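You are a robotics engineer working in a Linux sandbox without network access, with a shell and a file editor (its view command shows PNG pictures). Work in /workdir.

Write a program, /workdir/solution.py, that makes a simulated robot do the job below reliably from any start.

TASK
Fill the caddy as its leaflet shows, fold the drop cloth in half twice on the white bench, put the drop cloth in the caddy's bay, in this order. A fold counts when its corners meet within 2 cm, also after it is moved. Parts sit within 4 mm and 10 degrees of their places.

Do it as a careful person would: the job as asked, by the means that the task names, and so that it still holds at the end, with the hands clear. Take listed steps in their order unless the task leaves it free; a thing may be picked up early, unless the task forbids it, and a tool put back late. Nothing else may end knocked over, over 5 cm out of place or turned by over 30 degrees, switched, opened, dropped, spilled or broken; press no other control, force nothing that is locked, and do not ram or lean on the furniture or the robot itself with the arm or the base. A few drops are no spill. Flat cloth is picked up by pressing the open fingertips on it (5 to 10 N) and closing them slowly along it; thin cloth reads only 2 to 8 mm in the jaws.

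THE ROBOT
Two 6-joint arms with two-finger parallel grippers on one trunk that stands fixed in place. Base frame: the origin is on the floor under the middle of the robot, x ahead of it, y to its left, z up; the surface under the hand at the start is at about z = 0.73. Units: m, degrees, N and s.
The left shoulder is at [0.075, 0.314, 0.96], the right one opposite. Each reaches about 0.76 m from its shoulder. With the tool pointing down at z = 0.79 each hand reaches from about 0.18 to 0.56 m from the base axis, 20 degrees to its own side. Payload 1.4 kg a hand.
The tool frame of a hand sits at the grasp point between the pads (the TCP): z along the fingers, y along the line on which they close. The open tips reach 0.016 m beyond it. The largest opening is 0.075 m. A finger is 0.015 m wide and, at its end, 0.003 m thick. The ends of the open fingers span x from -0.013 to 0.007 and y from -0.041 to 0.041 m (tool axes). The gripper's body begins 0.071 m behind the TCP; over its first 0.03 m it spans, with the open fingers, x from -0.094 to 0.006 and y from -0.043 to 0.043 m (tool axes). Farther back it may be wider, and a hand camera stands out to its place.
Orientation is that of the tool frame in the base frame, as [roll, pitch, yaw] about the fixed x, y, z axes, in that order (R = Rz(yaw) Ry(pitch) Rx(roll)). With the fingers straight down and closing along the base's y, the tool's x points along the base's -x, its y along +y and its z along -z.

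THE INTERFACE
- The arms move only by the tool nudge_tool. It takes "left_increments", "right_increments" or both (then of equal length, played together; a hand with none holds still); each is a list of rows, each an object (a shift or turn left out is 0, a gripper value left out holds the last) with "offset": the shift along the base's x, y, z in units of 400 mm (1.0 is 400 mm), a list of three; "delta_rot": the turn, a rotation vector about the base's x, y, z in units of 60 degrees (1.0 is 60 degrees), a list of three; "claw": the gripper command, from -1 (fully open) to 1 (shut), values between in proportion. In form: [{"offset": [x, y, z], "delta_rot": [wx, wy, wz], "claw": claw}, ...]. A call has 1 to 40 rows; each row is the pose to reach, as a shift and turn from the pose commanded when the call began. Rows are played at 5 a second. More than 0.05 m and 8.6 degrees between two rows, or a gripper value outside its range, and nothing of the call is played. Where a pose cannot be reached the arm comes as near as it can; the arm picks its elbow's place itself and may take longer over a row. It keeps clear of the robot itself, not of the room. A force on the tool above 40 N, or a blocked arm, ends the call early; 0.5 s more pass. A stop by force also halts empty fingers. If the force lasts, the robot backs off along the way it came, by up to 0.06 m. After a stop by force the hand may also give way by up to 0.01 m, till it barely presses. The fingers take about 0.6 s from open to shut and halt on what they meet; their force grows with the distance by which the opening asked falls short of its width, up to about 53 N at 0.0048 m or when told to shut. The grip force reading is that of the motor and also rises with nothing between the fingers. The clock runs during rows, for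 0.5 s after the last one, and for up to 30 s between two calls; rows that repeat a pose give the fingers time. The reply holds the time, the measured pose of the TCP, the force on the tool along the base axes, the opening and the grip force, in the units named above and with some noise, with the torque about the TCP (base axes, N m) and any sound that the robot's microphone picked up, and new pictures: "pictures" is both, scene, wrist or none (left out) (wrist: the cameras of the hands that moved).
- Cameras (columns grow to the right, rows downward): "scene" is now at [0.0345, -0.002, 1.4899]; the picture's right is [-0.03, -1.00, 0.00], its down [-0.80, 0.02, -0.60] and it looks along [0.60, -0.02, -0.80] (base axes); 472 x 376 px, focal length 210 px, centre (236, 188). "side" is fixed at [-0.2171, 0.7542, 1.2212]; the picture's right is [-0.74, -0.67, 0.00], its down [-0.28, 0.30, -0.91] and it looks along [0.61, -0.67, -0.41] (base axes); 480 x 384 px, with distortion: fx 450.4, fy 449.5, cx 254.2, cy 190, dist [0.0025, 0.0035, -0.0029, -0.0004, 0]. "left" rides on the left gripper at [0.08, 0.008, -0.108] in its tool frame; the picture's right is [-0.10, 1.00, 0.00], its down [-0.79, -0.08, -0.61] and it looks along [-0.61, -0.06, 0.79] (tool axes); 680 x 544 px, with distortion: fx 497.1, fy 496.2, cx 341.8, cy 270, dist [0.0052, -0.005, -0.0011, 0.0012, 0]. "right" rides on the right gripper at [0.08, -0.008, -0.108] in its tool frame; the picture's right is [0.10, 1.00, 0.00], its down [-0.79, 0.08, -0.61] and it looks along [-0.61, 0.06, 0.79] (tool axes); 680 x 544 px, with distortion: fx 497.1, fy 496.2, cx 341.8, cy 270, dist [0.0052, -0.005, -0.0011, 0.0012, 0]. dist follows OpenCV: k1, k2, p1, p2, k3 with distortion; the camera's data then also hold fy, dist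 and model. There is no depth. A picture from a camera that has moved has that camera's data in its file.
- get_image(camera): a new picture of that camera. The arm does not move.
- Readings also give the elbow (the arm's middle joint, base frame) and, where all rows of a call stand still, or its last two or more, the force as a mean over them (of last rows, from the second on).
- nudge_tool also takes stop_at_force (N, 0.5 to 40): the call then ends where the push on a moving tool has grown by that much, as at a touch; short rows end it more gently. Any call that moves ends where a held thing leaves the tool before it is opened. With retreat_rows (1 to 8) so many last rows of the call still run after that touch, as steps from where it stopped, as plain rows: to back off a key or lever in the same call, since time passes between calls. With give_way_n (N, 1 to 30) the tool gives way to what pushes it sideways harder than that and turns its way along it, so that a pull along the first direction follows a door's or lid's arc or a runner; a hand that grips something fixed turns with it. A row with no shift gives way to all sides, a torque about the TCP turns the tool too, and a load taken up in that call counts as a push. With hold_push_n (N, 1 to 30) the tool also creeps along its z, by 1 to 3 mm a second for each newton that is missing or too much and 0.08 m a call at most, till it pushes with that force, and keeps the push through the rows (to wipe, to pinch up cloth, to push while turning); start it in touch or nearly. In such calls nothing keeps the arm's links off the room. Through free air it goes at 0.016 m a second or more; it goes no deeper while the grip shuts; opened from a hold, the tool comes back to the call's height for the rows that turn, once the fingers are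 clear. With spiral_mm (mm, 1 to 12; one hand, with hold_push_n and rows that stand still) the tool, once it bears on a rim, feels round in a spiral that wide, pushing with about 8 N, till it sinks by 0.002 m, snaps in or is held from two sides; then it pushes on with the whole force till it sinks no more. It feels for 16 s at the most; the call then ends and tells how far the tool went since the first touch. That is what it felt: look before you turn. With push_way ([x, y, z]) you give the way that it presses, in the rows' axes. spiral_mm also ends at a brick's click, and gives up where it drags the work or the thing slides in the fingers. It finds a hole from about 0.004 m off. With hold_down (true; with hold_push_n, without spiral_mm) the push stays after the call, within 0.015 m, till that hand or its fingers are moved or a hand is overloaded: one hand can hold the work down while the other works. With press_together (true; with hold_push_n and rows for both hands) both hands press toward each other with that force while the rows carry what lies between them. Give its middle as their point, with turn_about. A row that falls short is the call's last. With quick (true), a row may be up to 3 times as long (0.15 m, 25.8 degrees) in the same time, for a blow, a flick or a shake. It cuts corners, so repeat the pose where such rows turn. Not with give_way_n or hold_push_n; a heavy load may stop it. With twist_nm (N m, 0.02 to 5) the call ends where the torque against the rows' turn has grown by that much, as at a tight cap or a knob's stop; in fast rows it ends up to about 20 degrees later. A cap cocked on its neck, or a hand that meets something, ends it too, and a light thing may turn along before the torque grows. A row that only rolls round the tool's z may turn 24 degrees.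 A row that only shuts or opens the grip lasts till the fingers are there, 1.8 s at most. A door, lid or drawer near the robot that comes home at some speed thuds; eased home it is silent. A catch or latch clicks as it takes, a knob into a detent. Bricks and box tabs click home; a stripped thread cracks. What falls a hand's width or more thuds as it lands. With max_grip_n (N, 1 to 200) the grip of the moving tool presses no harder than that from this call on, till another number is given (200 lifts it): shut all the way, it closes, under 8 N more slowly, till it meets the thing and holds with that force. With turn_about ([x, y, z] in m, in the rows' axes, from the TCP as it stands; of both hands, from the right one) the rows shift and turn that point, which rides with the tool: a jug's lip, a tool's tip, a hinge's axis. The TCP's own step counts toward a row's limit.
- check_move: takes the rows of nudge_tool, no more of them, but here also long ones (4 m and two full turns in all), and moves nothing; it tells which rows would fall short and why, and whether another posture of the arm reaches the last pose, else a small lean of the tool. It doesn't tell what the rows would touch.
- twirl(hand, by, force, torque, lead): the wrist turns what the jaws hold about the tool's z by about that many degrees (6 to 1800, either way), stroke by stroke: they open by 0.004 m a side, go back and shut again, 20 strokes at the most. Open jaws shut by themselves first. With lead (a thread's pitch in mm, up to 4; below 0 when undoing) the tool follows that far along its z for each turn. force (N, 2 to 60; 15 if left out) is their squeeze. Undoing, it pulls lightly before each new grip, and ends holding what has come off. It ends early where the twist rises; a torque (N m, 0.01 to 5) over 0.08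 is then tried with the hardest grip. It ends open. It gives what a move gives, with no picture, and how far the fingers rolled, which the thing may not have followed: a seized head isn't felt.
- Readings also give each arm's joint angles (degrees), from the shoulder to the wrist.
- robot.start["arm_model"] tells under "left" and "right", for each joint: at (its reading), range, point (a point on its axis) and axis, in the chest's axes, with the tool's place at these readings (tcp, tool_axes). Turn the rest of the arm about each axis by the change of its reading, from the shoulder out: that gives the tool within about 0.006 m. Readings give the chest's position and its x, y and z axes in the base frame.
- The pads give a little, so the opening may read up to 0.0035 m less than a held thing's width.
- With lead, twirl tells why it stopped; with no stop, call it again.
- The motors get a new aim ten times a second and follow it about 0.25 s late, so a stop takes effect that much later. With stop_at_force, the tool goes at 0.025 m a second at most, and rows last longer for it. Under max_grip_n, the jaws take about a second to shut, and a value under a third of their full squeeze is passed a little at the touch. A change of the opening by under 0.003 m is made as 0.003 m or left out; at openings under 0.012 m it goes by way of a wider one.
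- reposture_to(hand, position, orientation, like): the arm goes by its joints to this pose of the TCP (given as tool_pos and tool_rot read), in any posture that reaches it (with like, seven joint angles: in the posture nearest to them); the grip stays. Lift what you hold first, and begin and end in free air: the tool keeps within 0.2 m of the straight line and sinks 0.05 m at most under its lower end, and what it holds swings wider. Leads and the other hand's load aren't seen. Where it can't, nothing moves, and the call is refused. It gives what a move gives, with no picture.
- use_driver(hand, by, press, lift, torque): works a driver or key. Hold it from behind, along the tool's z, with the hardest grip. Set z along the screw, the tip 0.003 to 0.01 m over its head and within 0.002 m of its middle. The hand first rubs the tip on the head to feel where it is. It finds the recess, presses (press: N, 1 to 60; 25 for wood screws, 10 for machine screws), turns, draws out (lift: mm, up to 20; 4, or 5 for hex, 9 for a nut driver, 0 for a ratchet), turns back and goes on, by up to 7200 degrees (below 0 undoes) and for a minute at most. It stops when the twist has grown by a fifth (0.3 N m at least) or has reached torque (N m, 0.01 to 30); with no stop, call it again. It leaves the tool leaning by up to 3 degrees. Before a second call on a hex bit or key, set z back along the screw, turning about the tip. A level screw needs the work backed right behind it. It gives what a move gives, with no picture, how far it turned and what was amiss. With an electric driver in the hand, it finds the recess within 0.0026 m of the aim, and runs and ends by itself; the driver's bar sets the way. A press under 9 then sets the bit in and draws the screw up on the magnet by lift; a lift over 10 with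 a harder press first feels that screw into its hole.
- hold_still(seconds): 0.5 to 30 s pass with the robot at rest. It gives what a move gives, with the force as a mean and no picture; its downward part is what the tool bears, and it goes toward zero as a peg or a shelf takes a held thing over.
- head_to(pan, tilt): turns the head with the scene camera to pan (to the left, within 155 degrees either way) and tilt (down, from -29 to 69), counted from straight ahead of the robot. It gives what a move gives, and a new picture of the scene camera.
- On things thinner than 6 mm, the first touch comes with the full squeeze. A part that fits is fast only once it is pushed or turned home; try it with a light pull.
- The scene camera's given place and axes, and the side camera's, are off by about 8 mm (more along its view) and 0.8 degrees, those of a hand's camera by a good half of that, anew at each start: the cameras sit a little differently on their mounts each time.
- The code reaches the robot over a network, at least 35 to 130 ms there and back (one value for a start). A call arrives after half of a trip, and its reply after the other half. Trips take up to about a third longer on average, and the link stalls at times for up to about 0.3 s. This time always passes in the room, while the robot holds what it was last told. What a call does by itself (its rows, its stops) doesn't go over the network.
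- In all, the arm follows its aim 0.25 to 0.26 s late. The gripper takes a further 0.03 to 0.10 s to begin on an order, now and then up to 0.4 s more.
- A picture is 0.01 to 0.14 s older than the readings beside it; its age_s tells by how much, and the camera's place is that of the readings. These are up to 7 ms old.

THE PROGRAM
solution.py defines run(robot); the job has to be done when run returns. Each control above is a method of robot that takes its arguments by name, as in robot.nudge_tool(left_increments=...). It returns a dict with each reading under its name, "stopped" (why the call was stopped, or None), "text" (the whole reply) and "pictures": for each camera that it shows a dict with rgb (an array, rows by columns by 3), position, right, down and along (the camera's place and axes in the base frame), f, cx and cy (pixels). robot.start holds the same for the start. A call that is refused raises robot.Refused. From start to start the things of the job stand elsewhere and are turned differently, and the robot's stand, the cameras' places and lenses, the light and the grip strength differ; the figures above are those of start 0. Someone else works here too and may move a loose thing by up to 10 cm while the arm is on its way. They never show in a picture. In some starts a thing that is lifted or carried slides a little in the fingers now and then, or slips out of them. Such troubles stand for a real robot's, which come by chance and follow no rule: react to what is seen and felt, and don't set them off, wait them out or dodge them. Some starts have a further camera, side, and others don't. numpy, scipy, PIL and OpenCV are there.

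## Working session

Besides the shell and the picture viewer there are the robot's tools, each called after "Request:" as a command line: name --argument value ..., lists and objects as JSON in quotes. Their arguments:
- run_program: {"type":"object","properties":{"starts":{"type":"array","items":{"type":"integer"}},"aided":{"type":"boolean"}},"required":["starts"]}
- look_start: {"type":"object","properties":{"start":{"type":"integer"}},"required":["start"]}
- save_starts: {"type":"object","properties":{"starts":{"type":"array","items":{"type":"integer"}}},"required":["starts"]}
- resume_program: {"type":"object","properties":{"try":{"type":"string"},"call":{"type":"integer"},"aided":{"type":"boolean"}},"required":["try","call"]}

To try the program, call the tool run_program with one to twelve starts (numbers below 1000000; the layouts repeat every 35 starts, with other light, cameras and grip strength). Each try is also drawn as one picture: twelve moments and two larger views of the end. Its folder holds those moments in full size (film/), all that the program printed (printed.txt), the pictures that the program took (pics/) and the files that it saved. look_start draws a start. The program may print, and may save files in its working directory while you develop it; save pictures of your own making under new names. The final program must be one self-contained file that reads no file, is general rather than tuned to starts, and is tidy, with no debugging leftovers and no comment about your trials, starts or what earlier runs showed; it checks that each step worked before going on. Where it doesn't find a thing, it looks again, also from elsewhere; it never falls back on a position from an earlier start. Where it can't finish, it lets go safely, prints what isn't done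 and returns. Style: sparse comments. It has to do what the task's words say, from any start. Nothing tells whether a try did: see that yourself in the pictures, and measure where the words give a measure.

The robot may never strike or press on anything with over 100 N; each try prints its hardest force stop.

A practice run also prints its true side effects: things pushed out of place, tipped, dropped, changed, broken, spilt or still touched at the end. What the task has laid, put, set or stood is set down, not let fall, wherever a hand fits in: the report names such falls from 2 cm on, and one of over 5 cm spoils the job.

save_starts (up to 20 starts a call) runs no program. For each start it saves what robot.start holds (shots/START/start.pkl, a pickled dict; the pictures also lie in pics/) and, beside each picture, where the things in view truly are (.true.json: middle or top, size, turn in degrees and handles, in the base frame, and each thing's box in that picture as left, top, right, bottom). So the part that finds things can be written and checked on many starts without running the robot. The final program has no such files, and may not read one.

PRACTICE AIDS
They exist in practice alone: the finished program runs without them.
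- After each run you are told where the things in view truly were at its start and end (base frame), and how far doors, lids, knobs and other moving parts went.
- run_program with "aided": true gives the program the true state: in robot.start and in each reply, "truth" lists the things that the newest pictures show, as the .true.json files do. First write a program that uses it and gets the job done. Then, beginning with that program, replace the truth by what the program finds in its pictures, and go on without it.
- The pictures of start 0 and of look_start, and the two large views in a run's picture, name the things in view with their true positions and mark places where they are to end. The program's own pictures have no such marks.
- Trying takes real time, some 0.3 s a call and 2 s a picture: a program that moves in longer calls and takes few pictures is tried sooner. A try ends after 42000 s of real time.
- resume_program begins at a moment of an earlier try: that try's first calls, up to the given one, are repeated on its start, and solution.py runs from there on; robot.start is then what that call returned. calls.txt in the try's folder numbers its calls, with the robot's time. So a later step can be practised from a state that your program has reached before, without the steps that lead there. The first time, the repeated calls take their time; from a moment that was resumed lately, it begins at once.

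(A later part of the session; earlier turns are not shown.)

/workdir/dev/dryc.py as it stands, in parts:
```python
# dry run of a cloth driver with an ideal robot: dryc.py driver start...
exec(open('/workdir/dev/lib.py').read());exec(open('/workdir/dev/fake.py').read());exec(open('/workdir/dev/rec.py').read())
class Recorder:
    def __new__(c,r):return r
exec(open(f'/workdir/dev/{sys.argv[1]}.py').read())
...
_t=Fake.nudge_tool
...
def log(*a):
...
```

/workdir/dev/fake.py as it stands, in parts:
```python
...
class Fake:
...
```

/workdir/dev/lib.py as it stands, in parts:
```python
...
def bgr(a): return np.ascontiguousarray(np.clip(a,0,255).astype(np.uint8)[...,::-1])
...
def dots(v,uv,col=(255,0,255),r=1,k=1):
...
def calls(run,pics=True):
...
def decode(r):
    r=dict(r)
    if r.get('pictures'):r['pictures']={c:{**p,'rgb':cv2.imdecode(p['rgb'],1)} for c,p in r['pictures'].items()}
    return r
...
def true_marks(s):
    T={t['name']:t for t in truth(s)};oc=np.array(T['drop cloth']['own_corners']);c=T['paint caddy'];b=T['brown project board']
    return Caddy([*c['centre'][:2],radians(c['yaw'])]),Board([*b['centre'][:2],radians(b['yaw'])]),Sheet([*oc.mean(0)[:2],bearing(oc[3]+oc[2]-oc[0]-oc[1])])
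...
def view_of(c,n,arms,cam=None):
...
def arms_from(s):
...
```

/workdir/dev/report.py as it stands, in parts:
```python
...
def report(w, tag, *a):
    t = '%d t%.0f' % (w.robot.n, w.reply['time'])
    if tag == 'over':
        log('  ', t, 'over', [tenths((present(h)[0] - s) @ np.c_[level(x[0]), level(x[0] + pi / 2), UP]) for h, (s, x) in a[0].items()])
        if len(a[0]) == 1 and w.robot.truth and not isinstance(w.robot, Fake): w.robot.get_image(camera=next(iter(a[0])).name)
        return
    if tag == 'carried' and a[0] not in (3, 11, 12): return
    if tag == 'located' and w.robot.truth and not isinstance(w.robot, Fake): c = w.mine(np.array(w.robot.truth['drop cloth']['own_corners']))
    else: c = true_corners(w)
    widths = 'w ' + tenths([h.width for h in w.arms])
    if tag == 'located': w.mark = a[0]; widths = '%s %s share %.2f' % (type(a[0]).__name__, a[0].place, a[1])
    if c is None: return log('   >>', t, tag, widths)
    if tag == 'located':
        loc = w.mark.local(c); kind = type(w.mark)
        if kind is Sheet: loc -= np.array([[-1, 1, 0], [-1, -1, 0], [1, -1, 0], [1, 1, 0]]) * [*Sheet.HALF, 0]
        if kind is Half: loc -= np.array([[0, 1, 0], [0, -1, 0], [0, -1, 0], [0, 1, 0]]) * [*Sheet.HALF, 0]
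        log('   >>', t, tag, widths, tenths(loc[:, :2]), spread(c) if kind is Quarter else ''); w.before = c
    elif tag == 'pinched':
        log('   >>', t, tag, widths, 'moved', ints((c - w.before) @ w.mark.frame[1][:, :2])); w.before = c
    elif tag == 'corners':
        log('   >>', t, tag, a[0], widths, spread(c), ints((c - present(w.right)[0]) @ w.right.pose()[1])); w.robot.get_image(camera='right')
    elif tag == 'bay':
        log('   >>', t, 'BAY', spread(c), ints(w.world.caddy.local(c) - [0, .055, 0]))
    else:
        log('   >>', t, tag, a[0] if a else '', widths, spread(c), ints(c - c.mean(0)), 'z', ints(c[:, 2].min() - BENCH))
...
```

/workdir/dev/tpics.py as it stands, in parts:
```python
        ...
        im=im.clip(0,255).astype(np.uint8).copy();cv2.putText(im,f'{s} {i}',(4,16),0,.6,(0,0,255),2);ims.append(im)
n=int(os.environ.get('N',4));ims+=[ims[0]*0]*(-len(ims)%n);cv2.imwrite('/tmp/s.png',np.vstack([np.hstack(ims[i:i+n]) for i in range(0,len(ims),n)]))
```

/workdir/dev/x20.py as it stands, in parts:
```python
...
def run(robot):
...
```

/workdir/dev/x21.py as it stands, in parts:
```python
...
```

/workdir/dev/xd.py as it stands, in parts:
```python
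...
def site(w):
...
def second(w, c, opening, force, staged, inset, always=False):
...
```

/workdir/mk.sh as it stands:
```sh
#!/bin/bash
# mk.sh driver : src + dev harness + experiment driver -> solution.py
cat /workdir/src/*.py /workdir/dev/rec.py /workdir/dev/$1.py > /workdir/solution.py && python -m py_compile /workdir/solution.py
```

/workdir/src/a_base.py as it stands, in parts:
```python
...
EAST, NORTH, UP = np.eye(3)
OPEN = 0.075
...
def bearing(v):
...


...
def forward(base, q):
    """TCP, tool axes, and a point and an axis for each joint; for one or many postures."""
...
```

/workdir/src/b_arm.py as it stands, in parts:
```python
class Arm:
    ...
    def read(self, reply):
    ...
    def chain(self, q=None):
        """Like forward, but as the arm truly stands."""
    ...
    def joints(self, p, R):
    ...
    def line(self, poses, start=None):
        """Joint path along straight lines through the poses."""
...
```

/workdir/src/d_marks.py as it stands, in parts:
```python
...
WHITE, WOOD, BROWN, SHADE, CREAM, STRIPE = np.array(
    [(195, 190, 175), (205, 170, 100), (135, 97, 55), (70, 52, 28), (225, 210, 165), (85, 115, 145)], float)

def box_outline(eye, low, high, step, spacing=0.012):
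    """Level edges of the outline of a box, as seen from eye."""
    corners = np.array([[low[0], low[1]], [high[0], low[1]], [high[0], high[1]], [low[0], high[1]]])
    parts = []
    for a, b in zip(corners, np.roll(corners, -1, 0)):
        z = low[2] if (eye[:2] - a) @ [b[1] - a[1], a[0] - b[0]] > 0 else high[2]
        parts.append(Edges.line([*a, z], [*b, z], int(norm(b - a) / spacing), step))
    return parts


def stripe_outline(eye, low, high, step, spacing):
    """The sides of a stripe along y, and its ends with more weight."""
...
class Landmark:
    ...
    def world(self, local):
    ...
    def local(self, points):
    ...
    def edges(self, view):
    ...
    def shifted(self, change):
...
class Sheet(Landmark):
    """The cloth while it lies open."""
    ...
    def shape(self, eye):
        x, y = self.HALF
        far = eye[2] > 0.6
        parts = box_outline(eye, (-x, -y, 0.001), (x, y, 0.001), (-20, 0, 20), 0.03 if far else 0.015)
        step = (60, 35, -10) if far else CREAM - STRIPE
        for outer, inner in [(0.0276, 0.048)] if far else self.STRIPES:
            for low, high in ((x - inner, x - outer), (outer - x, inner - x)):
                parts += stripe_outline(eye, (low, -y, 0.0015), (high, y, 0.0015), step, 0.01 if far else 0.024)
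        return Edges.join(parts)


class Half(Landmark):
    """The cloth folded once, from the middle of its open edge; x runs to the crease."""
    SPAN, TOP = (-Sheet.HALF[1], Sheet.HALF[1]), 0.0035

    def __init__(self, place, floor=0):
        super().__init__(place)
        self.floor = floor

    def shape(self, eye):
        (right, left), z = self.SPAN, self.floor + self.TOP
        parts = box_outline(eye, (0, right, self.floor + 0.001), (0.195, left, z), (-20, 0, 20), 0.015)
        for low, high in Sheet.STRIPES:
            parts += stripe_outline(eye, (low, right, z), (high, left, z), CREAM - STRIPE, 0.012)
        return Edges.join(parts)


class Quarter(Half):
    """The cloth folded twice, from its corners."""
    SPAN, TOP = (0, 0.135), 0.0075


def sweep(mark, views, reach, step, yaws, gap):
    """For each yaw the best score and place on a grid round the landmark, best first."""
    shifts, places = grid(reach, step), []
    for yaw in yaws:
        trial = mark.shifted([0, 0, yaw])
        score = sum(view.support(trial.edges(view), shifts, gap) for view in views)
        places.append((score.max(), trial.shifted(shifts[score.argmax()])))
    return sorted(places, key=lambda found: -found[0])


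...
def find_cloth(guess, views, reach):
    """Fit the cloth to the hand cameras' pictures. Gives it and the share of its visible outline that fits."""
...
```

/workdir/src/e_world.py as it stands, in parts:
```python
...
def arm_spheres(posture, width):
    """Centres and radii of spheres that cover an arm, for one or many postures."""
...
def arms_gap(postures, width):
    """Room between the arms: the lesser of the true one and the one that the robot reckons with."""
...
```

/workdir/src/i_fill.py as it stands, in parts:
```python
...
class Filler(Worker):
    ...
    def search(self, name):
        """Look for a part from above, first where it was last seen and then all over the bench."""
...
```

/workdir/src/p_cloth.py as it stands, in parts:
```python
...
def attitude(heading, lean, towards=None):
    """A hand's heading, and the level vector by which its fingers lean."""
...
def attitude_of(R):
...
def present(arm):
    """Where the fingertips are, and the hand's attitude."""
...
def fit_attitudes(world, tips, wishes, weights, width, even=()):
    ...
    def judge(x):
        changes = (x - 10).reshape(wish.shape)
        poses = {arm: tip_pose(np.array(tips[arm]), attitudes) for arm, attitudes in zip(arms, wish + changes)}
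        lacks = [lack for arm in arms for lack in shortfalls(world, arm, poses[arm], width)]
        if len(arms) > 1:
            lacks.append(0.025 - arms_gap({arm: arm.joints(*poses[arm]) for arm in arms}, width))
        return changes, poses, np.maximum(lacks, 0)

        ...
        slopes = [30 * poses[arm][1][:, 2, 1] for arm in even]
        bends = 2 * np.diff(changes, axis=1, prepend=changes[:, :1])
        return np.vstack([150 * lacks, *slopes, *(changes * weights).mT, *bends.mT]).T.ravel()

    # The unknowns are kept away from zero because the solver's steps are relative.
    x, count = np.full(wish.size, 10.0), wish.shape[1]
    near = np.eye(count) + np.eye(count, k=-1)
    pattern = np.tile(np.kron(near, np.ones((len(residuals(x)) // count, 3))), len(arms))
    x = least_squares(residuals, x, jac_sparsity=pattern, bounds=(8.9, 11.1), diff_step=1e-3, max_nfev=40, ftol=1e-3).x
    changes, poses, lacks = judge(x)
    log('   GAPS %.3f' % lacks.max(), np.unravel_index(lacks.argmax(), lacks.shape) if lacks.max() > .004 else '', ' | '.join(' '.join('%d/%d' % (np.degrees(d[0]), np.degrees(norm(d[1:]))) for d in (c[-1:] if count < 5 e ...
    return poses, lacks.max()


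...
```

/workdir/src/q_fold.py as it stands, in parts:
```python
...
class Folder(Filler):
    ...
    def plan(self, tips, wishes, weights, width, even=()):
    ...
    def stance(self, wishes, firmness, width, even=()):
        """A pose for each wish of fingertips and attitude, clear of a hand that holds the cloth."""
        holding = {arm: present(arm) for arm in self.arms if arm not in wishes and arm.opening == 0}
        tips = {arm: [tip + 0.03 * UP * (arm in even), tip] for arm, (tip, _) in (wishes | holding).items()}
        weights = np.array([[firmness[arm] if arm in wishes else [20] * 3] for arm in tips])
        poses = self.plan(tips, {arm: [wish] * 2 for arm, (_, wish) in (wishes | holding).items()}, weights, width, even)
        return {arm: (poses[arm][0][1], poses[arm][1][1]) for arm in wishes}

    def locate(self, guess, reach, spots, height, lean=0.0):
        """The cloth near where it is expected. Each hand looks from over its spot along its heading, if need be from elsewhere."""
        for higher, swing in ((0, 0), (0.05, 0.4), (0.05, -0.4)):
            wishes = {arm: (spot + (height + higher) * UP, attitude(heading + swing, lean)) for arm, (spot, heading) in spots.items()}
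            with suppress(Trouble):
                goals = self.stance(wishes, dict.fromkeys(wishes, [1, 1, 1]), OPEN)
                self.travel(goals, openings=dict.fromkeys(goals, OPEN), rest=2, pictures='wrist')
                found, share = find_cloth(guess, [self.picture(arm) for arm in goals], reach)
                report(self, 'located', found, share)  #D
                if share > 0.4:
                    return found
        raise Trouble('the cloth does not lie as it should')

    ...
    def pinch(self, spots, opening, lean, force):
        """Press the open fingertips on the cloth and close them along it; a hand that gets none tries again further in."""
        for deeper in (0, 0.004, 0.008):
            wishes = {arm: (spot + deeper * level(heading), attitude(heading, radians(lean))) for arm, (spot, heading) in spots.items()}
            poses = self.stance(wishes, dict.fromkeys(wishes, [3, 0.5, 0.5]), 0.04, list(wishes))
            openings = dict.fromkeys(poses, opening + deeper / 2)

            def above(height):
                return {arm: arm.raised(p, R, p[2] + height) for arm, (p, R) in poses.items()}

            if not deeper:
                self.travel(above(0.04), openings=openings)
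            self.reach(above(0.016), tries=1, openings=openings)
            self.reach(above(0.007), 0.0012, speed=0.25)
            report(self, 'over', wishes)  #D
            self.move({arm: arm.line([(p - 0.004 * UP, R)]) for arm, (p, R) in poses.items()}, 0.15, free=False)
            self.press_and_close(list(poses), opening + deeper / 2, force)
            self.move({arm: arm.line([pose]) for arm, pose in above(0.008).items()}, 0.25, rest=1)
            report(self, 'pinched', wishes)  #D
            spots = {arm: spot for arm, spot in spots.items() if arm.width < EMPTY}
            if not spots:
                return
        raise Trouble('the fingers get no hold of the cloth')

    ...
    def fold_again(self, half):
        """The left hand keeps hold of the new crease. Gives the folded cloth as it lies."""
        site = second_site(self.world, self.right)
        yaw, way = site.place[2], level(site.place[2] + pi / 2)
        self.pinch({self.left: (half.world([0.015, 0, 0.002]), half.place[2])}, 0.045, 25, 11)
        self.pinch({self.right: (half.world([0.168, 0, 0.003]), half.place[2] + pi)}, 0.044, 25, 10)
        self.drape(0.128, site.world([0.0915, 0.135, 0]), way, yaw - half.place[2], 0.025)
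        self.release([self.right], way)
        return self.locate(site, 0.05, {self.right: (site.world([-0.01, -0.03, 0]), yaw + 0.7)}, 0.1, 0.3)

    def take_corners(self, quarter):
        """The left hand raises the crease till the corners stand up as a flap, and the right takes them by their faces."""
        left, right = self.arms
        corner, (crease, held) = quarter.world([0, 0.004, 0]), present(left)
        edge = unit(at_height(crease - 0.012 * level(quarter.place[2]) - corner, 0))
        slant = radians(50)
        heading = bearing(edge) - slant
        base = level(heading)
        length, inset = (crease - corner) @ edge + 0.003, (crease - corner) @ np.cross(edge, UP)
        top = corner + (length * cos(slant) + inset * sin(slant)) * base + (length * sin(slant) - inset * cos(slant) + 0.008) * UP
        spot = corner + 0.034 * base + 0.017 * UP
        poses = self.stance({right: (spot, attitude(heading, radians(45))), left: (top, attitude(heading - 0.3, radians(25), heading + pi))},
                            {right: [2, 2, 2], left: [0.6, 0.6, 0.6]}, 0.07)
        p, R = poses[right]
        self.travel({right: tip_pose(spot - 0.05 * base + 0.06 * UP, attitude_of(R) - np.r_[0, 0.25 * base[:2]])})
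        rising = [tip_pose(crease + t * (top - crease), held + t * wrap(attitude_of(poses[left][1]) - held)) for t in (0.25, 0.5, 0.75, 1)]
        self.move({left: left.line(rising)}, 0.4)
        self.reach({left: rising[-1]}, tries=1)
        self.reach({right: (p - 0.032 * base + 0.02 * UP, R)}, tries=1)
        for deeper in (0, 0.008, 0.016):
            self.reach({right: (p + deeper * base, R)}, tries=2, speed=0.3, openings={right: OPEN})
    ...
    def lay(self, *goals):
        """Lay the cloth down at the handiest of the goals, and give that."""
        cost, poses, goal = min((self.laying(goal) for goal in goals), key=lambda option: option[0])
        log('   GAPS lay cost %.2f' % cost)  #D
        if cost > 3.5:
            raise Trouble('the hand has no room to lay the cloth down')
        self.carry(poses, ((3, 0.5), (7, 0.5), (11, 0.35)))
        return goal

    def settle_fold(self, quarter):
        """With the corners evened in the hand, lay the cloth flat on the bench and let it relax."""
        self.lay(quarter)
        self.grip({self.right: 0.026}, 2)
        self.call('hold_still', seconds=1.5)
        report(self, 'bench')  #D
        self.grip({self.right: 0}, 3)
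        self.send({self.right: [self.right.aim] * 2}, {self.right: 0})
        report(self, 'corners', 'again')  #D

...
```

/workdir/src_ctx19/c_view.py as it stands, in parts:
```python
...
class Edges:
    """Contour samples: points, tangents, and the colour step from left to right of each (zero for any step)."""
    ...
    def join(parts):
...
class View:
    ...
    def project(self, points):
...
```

```bash
cd /workdir && python - <<'E'
def sub(f,a,b):
    s=open(f).read(); assert s.count(a)==1,(f,a,s.count(a)); open(f,'w').write(s.replace(a,b))
sub('/workdir/src/p_cloth.py','''        if len(arms) > 1:
            lacks.append(0.025 - arms_gap({arm: arm.joints(*poses[arm]) for arm in arms}, width))
''','''        postures = {arm: arm.q for arm in world.arms if arm.opening == 0} | {arm: arm.joints(*poses[arm]) for arm in arms}
        if len(postures) > 1:
            lacks.append(0.025 - arms_gap(postures, width))
''')
sub('/workdir/src/q_fold.py','''        """A pose for each wish of fingertips and attitude, clear of a hand that holds the cloth."""
        holding = {arm: present(arm) for arm in self.arms if arm not in wishes and arm.opening == 0}
        tips = {arm: [tip + 0.03 * UP * (arm in even), tip] for arm, (tip, _) in (wishes | holding).items()}
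        weights = np.array([[firmness[arm] if arm in wishes else [20] * 3] for arm in tips])
        poses = self.plan(tips, {arm: [wish] * 2 for arm, (_, wish) in (wishes | holding).items()}, weights, width, even)
        return {arm: (poses[arm][0][1], poses[arm][1][1]) for arm in wishes}
''','''        """A pose for each hand's wish of fingertips and attitude."""
        tips = {arm: [tip + 0.03 * UP * (arm in even), tip] for arm, (tip, _) in wishes.items()}
        poses = self.plan(tips, {arm: [wish] * 2 for arm, (_, wish) in wishes.items()}, np.array(firmness), width, even)
        return {arm: (p[1], R[1]) for arm, (p, R) in poses.items()}
''')
sub('/workdir/src/q_fold.py',"self.stance(wishes, dict.fromkeys(wishes, [1, 1, 1]), OPEN)","self.stance(wishes, 1, OPEN)")
sub('/workdir/src/q_fold.py',"dict.fromkeys(wishes, [3, 0.5, 0.5]), 0.04","[3, 0.5, 0.5], 0.04")
sub('/workdir/src/q_fold.py',"{right: [2, 2, 2], left: [0.6, 0.6, 0.6]}, 0.07)","[[[2]], [[0.6]]], 0.07)")
sub('/workdir/src/q_fold.py',"log('   GAPS lay cost %.2f' % cost)","log('   GAPS cost %.2f' % cost)")
E
cat > dev/dc.sh <<'E'
#!/bin/bash
# dc.sh driver : dry run of a cloth driver on ten starts
cd /workdir; export OMP_NUM_THREADS=1
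timeout 550 python dev/dryc.py $1 ${A:-1 2 3 7 10 19} > /tmp/a.txt 2>&1 & timeout 550 python dev/dryc.py $1 ${B:-5 8 12 13 15 16} > /tmp/b.txt 2>&1; wait
cat /tmp/a.txt /tmp/b.txt | grep -v "${HIDE:-GAPS 0.00[0-3]}" | grep -v '^ *File\|^ *[~^]\|^Trace\|^$' | grep -v 'GAPS sidle 0.0[2-9]\|GAPS sidle 0.[1-9]' | sed 's/np.int64//g' | tr -s ' ' | tr '\n' ';' | sed 's/--/\n--/g; s/GAPS //g'
E
dev/dc.sh x21; echo; V=1 python dev/dryc.py x21 13 | grep -v '>>\|over'
```

```text
-- 1; SITE 0.340 -0.045 -7 cost 0.96; cost 0.06; 0.035 ((7), (11)) 1/7 -18/19 -27/30 -41/34; cost 0.58;real 8 sim 178;
-- 2; SITE 0.355 -0.015 -15 cost 0.62; cost 0.04; 0.007 ((7), (11)) 7/13 -21/17 -28/22 -42/8; cost 1.55;real 7 sim 178;
-- 3; SITE 0.340 0.000 -15 cost 0.65; cost 0.07; cost 0.64;real 10 sim 176;
-- 7; SITE 0.340 0.000 -15 cost 0.84; cost 0.07; 0.030 ((7), (11)) 6/11 -3/4 -7/9 -11/15; cost 1.05;real 8 sim 183;
-- 10; SITE 0.340 -0.030 -15 cost 0.76; cost 0.07; 0.027 ((7), (11)) 4/7 0/2 -2/3 -5/10; cost 0.97;real 7 sim 182;
-- 19; SITE 0.340 -0.030 -15 cost 0.62; 0.016 ((18), (0)) -15/17 | 2/20; poses = self.stance({right: (spot, attitude(heading, radians(45))), left: (top, attitude(heading - 0.3, radians(25), heading + pi))},; [[[2]], [[0.6]]], 0.07); poses = self.plan(tips, {arm: [wish] * 2 for arm, (_, wish) in wishes.items()}, np.array(firmness), width, even); raise Trouble('the hands have no room at the cloth');Trouble: the hands have no room at the cloth;ERR;real 6 sim 105;
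-- 5; SITE 0.355 -0.030 -15 cost 0.62; cost 0.11; 0.008 ((7), (11)) 3/9 8/14 0/5 -17/14; cost 1.16;real 10 sim 189;
-- 8; SITE 0.340 -0.045 -7 cost 0.96; cost 0.08; 0.027 ((7), (11)) 1/6 0/1 -2/5 -3/13; cost 1.18;real 9 sim 184;
-- 12; SITE 0.340 -0.045 -7 cost 0.96; cost 0.08; cost 0.81;real 12 sim 177;
-- 13; SITE 0.340 0.045 -7 cost 1.00; cost 0.14; 0.029 ((7), (11)) 15/20 7/11 -1/6 -7/17; cost 0.79;real 8 sim 189;
-- 15; SITE 0.340 0.000 -15 cost 0.77; cost 0.10; 0.004 ((7), (11)) 0/12 4/34 -2/17 -9/24; cost 0.40;real 7 sim 175;
-- 16; SITE 0.340 -0.045 -7 cost 0.96; cost 0.09; cost 0.75;real 8 sim 175;
-- 13
   GAPS 0.000  0/0 | 6/9
   GAPS 0.000  0/0 | 0/0
   GAPS 0.002  5/6 22/21 16/13 13/35 | 0/3 -2/7 0/2 -1/13
   GAPS 0.000  0/0
   GAPS SITE 0.340 0.045 -7 cost 1.00
   GAPS 0.000  0/0
   GAPS 0.000  0/0
   GAPS sidle 0.055 back 0.00
   GAPS 0.001  0/1 -1/10 4/20 0/18 | 0/12 -29/26 -25/33 -15/65
   GAPS 0.000  0/0
   GAPS sidle 0.062 back 0.00
   GAPS 0.000  0/0 | 1/7
   GAPS sidle 0.110 back 0.00
   GAPS sidle 0.069 back 0.00
   GAPS 0.000  0/15 14/18 7/7 2/3
   GAPS cost 0.14
   GAPS 0.029 (np.int64(7), np.int64(11)) 15/20 7/11 -1/6 -7/17
   GAPS 0.002  4/13 13/29 8/15 8/27
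   GAPS cost 0.79
   GAPS 0.000  0/0
real 8 sim 189
```

```bash
cd /workdir && cat > /tmp/t1.py <<'E'
import sys; sys.argv=['x','x21']
exec(open('/workdir/dev/dryc.py').read())
_f=fit_attitudes
def fit_attitudes(world,tips,wishes,weights,width,even=()):
    poses,lack=_f(world,tips,wishes,weights,width,even)
    if width==.07:
        q={a:a.joints(p[-1],R[-1]) for a,(p,R) in poses.items()}
        for true in (0,1):
            (a,ra),(b,rb)=(arm_spheres(x.chain(y) if true else forward(x.base,y),width) for x,y in q.items())
            d=norm(a[:,None]-b,axis=2)-ra[:,None]-rb; k=np.unravel_index(d.argmin(),d.shape); print('   true',true,[int(i) for i in k],'%.3f'%d.min(),a[k[0]],b[k[1]])
        print('   att',[np.degrees(attitude_of(R[-1])).round() for p,R in poses.values()],[np.degrees(w[-1]).round() for w in wishes.values()], [t[-1] for t in tips.values()])
    return poses,lack
def log(*a):pass
for START in (19,5,10,3,1): print(START); run(Fake(START))
E
OMP_NUM_THREADS=1 python /tmp/t1.py
```

```text
19
   true 0 [19, 35] 0.009 [ 0.4094 -0.0242  0.87  ] [ 0.429  -0.0293  0.8532]
   true 1 [12, 13] 0.013 [ 0.3804 -0.0263  0.9556] [0.3662 0.0472 0.957 ]
   att [array([ 5., 24., 16.]), array([  7.,  -8., -22.])] [array([21., 42., 16.]), array([  4., -23.,  -9.])] [array([ 0.3728, -0.014 ,  0.747 ]), array([0.4279, 0.0071, 0.8302])]
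ERR
5
   true 0 [12, 13] 0.031 [ 0.3252 -0.0101  0.9503] [0.3876 0.0578 0.9651]
   true 1 [12, 13] 0.033 [ 0.3304 -0.0168  0.9512] [0.3975 0.0493 0.9644]
   att [array([22., 41., 17.]), array([  7., -15., -22.])] [array([22., 42., 17.]), array([  5., -23.,  -9.])] [array([ 0.3875, -0.0133,  0.747 ]), array([0.4419, 0.009 , 0.8299])]
10
   true 0 [12, 13] 0.027 [ 0.3086 -0.0083  0.958 ] [0.3804 0.0424 0.9698]
   true 1 [12, 13] 0.037 [ 0.3139 -0.0195  0.9511] [0.3905 0.0396 0.9705]
   att [array([26., 41., 20.]), array([ 10., -19., -17.])] [array([26., 41., 20.]), array([  9., -23., -11.])] [array([ 0.3716, -0.0113,  0.747 ]), array([0.4238, 0.0139, 0.8289])]
3
   true 0 [12, 13] 0.028 [0.3126 0.0114 0.9576] [0.3873 0.0603 0.9686]
   true 1 [12, 13] 0.027 [0.3131 0.0117 0.9508] [0.3787 0.0694 0.966 ]
   att [array([26., 40., 20.]), array([ 14., -14., -19.])] [array([26., 40., 20.]), array([  9., -22., -11.])] [array([0.3716, 0.0187, 0.747 ]), array([0.4229, 0.0437, 0.8278])]
1
   true 0 [12, 13] 0.025 [ 0.3104 -0.0395  0.9533] [0.3715 0.0202 0.9693]
   true 1 [12, 13] 0.034 [ 0.313  -0.0419  0.9509] [0.3782 0.0262 0.9682]
   att [array([28., 40., 22.]), array([ 19., -13., -22.])] [array([28., 40., 21.]), array([ 11., -22., -12.])] [array([ 0.3705, -0.0249,  0.747 ]), array([0.4217, 0.0027, 0.8292])]
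```

```bash
cd /workdir && python - <<'E'
def sub(f,a,b):
    s=open(f).read(); assert s.count(a)==1,(f,a,s.count(a)); open(f,'w').write(s.replace(a,b))
sub('/workdir/src/p_cloth.py','''    x = least_squares(residuals, x, jac_sparsity=pattern, bounds=(8.9, 11.1), diff_step=1e-3, max_nfev=40, ftol=1e-3).x
    changes, poses, lacks = judge(x)
''','''    fits = []
    for nudges in np.random.default_rng(0).uniform(-0.1, 0.1, (5, len(arms), 1, 3)) * np.arange(5)[:, None, None, None]:
        fits.append(least_squares(residuals, x + np.repeat(nudges, count, 1).ravel(), jac_sparsity=pattern,
                                  bounds=(8.9, 11.1), diff_step=1e-3, max_nfev=40, ftol=1e-3))
        changes, poses, lacks = judge(min(fits, key=lambda fit: fit.cost).x)
        if lacks.max() < 0.004:
            break
''')
E
dev/dc.sh x21
```

```text
-- 1; SITE 0.340 -0.045 -7 cost 0.96; cost 0.06; cost 0.58;real 8 sim 178;
-- 2; SITE 0.355 -0.015 -15 cost 0.62; cost 0.04; cost 1.20;real 8 sim 177;
-- 3; SITE 0.340 0.000 -15 cost 0.65; cost 0.07; cost 0.64;real 10 sim 176;
-- 7; SITE 0.340 0.000 -15 cost 0.84; cost 0.07; cost 0.78;real 8 sim 176;
-- 10; SITE 0.340 -0.030 -15 cost 0.76; cost 0.07; cost 0.79;real 7 sim 175;
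-- 19; SITE 0.340 -0.030 -15 cost 0.62; cost 0.11; cost 0.80;real 12 sim 175;
-- 5; SITE 0.355 -0.030 -15 cost 0.62; cost 0.11; cost 0.84;real 10 sim 176;
-- 8; SITE 0.340 -0.045 -7 cost 0.96; cost 0.08; cost 0.77;real 10 sim 176;
-- 12; SITE 0.340 -0.045 -7 cost 0.96; cost 0.08; cost 0.81;real 13 sim 177;
-- 13; SITE 0.340 0.045 -7 cost 1.00; cost 0.14; cost 0.79;real 13 sim 189;
-- 15; SITE 0.340 0.000 -15 cost 0.77; cost 0.10; 0.004 ((7), (11)) 0/12 4/34 -2/17 -9/24; cost 0.40;real 12 sim 175;
-- 16; SITE 0.340 -0.045 -7 cost 0.96; cost 0.09; cost 0.75;real 9 sim 175;
```

```bash
cd /workdir && cat > /tmp/t2.py <<'E'
exec(open('/workdir/dev/lib.py').read())
import re
ims=[]
for s in (1,2,3,5,7,8,13):
    C=calls(f'025_start{s}'); arms,w=arms_from(s); L=open(f'/workdir/runs/025_start{s}/log.txt').read()
    n0=int(re.search(r'CLOTH FOLD2 (\d+)',L).group(1)); n=next(i for i in range(n0+1,len(C)) if 'right' in (C[i][2].get('pictures') or {}))
    v=view_of(C,n,arms,'right'); c=np.array(eval(re.search(r'CLOTH FOLD2 \d+ t \d+ (\[\[.*\]\])',L).group(1)))
    oc=np.array([t for t in C[0][2]['truth'] if t['name']=='drop cloth'][0]['own_corners']) if isinstance(C[0][2]['truth'],list) else np.array([t for t in C[0][2]['truth']['things'] if t['name']=='drop cloth'][0]['own_corners'])
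    true=Sheet([*oc.mean(0)[:2],bearing(oc[3]+oc[2]-oc[0]-oc[1])]); c=w.sheet.world(true.local(c))
    m=re.search(r'SITE \[ *(\S+) +(\S+) *\] (\S+)',L); g=Quarter([float(m.group(1)),float(m.group(2)),radians(float(m.group(3)))])
    t=time.time(); f,share=find_cloth(g,[v],.05); print(s,'share %.2f'%share,(f.place-g.place).round(3),(1000*f.local(c)[:,:2]).round().astype(int).tolist(),'%.1fs'%(time.time()-t))
    im=bgr(v.image); dots(im,v.project(f.edges(v).points),r=1.5); dots(im,v.project(c),(0,0,255),r=3); ims.append(cv2.resize(im,None,fx=.7,fy=.7,interpolation=cv2.INTER_AREA))
ims+=[ims[0]*0]*(9-len(ims))
cv2.imwrite('/tmp/s.png',np.vstack([np.hstack(ims[i:i+3]) for i in (0,3,6)]))
E
OMP_NUM_THREADS=1 python /tmp/t2.py
```

```text
1 share 0.73 [ 0.005 -0.01   0.068] [[2, 18], [4, 2], [5, 2], [5, 9]] 0.2s
2 share 0.61 [-0.012  0.02  -0.088] [[4, 7], [5, -5], [16, -18], [12, 5]] 0.1s
3 share 0.53 [ 0.004  0.025 -0.178] [[1, -7], [9, -24], [13, -30], [12, -23]] 0.2s
5 share 0.73 [-0.003  0.001  0.053] [[4, 10], [4, -1], [8, -1], [8, 8]] 0.2s
7 share 0.62 [ 0.019  0.031 -0.139] [[15, -26], [9, -39], [16, -42], [22, -40]] 0.1s
8 share 0.68 [-0.006  0.053 -0.238] [[14, -32], [21, -47], [23, -50], [19, -47]] 0.2s
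13 share 0.56 [ 0.004 -0.005  0.044] [[4, 25], [3, 7], [4, 0], [9, 3]] 0.2s
```

View /tmp/s.png

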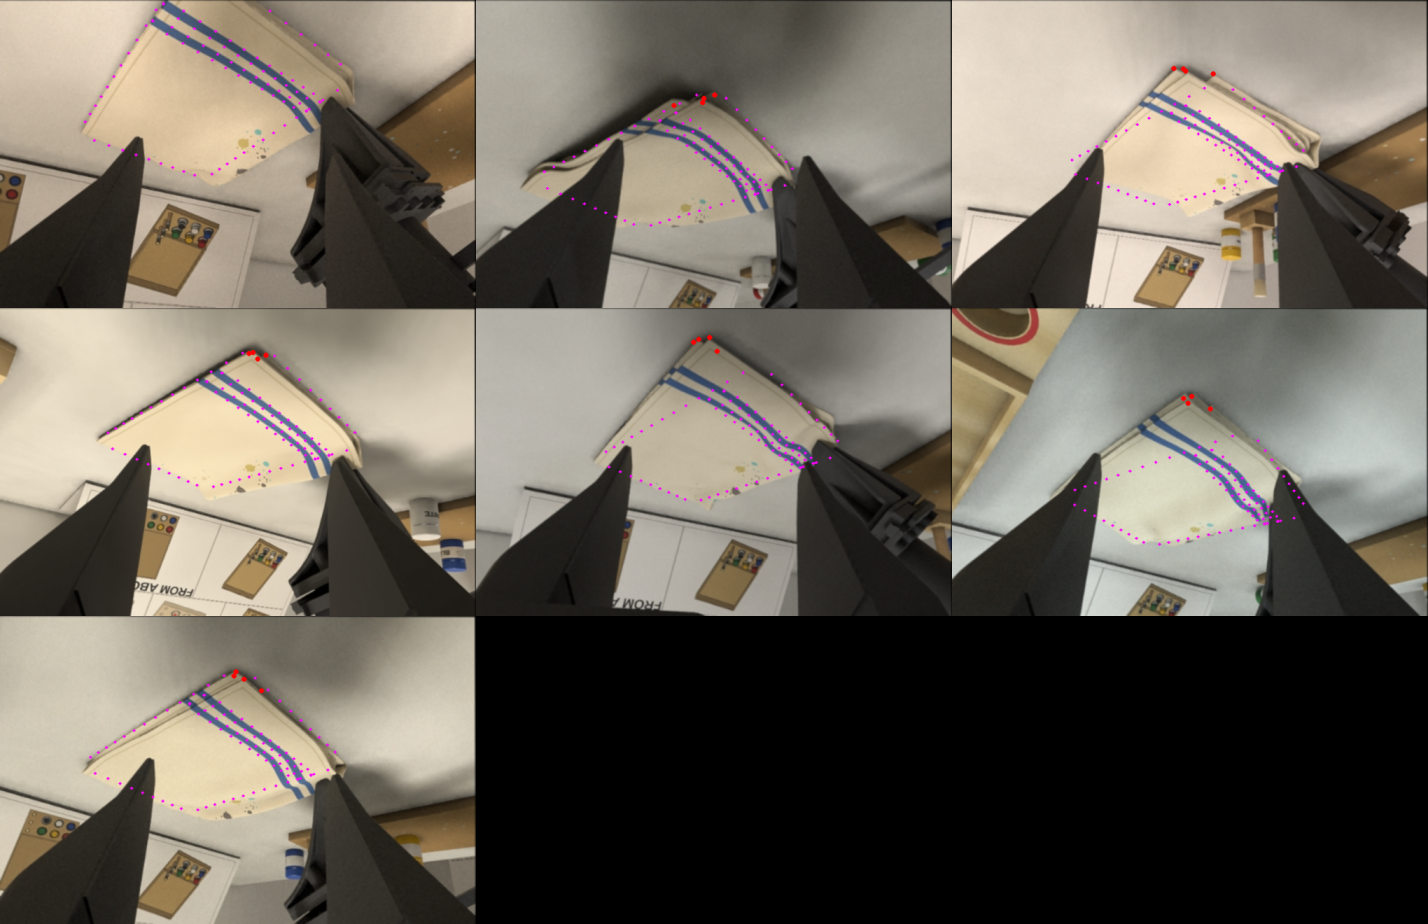

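```bash
cd /workdir && python - <<'E'
s=open('/workdir/src/d_marks.py').read()
i=s.index('class Half(Landmark)'); j=s.index('def sweep(')
s=s[:i]+'''class Half(Landmark):
    """The cloth folded once, from the middle of its open edge; x runs to the crease."""

    def shape(self, eye):
        length, y = Sheet.HALF
        parts = box_outline(eye, (0, -y, 0.001), (length - 0.004, y, 0.0035), CLOTH_EDGE, 0.015)
        for low, high in Sheet.STRIPES:
            parts += stripe_outline(eye, (low, -y, 0.0035), (high, y, 0.0035), CREAM - STRIPE, 0.012)
        return Edges.join(parts)


class Quarter(Landmark):
    """The corners of the cloth folded twice; x runs to the first crease and y to the second."""

    def __init__(self, place, floor=0):
        super().__init__(place)
        self.floor = floor

    def shape(self, eye):
        low, top, step = self.floor + 0.003, self.floor + 0.007, (-30, -45, -55) if self.floor else CLOTH_EDGE
        parts = [Edges.line((0, 0, low), (0.12, 0, low), 24, step), Edges.line((0, 0.06, low), (0, 0, low), 14, step)]
        for near, far in Sheet.STRIPES:
            end, outer, _, inner, tip, *_ = stripe_outline(eye, (near, 0, top), (far, 0.045, top), CREAM - STRIPE, 0.005)
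            parts += [end, outer, inner] + [tip] * 4
        return Edges.join(parts)


'''+s[j:]
s=s.replace("(-x, -y, 0.001), (x, y, 0.001), (-20, 0, 20), 0.03","(-x, -y, 0.001), (x, y, 0.001), CLOTH_EDGE, 0.03")
s=s.replace("\n\n\ndef box_outline","\nCLOTH_EDGE = (-20, 0, 20)\n\n\ndef box_outline")
open('/workdir/src/d_marks.py','w').write(s)
E
OMP_NUM_THREADS=1 python /tmp/t2.py
```

```text
1 share 0.99 [ 0.005 -0.01   0.066] [[2, 19], [3, 3], [5, 2], [5, 9]] 0.1s
2 share 0.76 [-0.007  0.037 -0.04 ] [[3, -12], [3, -24], [13, -37], [10, -13]] 0.1s
3 share 0.76 [ 0.    -0.01   0.089] [[-3, 28], [0, 9], [3, 3], [4, 10]] 0.1s
5 share 0.81 [-0.002 -0.001  0.047] [[3, 11], [3, 0], [7, 0], [7, 9]] 0.1s
7 share 0.80 [ 0.012 -0.011  0.062] [[8, 15], [0, 3], [6, -1], [12, -1]] 0.1s
8 share 0.81 [-0.008 -0.009  0.044] [[2, 28], [4, 11], [5, 8], [2, 11]] 0.1s
13 share 0.76 [ 0.004 -0.005  0.021] [[3, 25], [2, 7], [3, 0], [8, 4]] 0.1s
```

View /tmp/s.png

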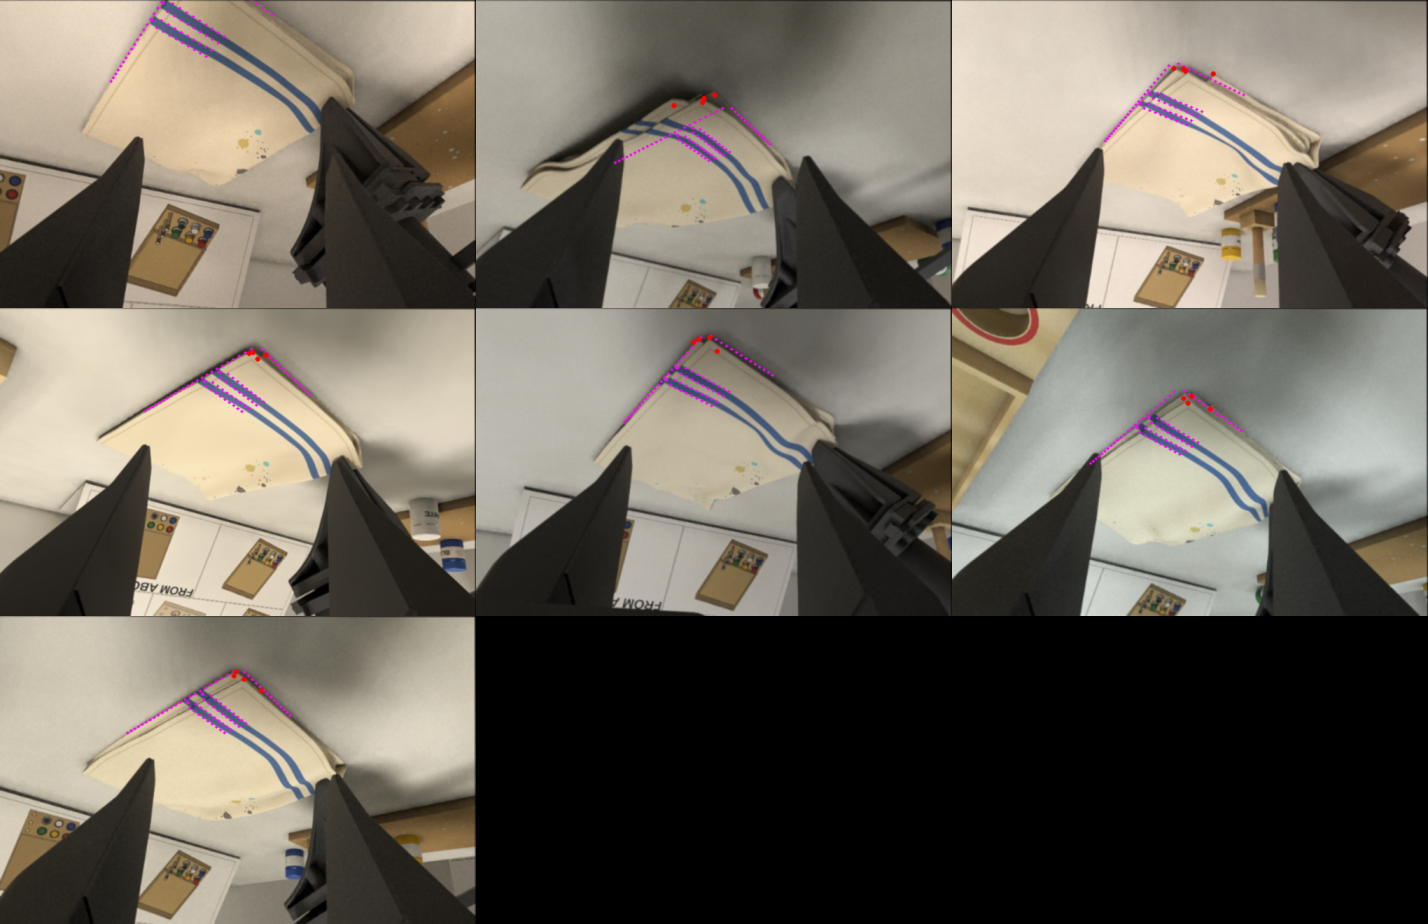

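```bash
cd /workdir && python - <<'E'
def sub(f,a,b):
    s=open(f).read(); assert s.count(a)==1,(f,a,s.count(a)); open(f,'w').write(s.replace(a,b))
sub('/workdir/src/q_fold.py',"self.locate(site, 0.05, {self.right: (site.world([-0.01, -0.03, 0]), yaw + 0.7)}, 0.1, 0.3)","self.locate(site, 0.025, {self.right: (site.world([-0.025, -0.035, 0]), yaw + 0.7)}, 0.1, 0.3)")
sub('/workdir/src/q_fold.py',"quarter.world([0, 0.004, 0])","quarter.world([0.004, 0.008, 0])")
sub('/workdir/src/q_fold.py',"        self.lay(quarter)\n","        self.lay(quarter.shifted([0.01, 0, 0]))\n")
E
sed -i 's/(float(m.group(3)))\])$/(float(m.group(3)))])/; s/find_cloth(g,\[v\],.05)/find_cloth(g,[v],.025)/' /tmp/t2.py; OMP_NUM_THREADS=1 python /tmp/t2.py; A="1 2" B="3 5" dev/dc.sh x21; ./mk.sh x21
```

```text
1 share 0.99 [ 0.005 -0.01   0.066] [[2, 19], [3, 3], [5, 2], [5, 9]] 0.0s
2 share 0.70 [-0.003  0.016  0.155] [[-2, 9], [-5, -3], [3, -18], [5, 6]] 0.0s
3 share 0.76 [ 0.    -0.01   0.089] [[-3, 28], [0, 9], [3, 3], [4, 10]] 0.0s
5 share 0.81 [-0.002 -0.001  0.047] [[3, 11], [3, 0], [7, 0], [7, 9]] 0.0s
7 share 0.80 [ 0.012 -0.011  0.062] [[8, 15], [0, 3], [6, -1], [12, -1]] 0.0s
8 share 0.81 [-0.008 -0.009  0.044] [[2, 28], [4, 11], [5, 8], [2, 11]] 0.0s
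13 share 0.76 [ 0.004 -0.005  0.021] [[3, 25], [2, 7], [3, 0], [8, 4]] 0.0s

-- 1; SITE 0.340 -0.045 -7 cost 0.96; cost 0.09; cost 0.53;real 10 sim 179;
-- 2; SITE 0.355 -0.015 -15 cost 0.62; cost 0.07; cost 1.20;real 8 sim 177;
-- 3; SITE 0.340 0.000 -15 cost 0.65; cost 0.10; cost 0.65;real 13 sim 177;
-- 5; SITE 0.355 -0.030 -15 cost 0.62; cost 0.06; cost 0.79;real 11 sim 177;
```

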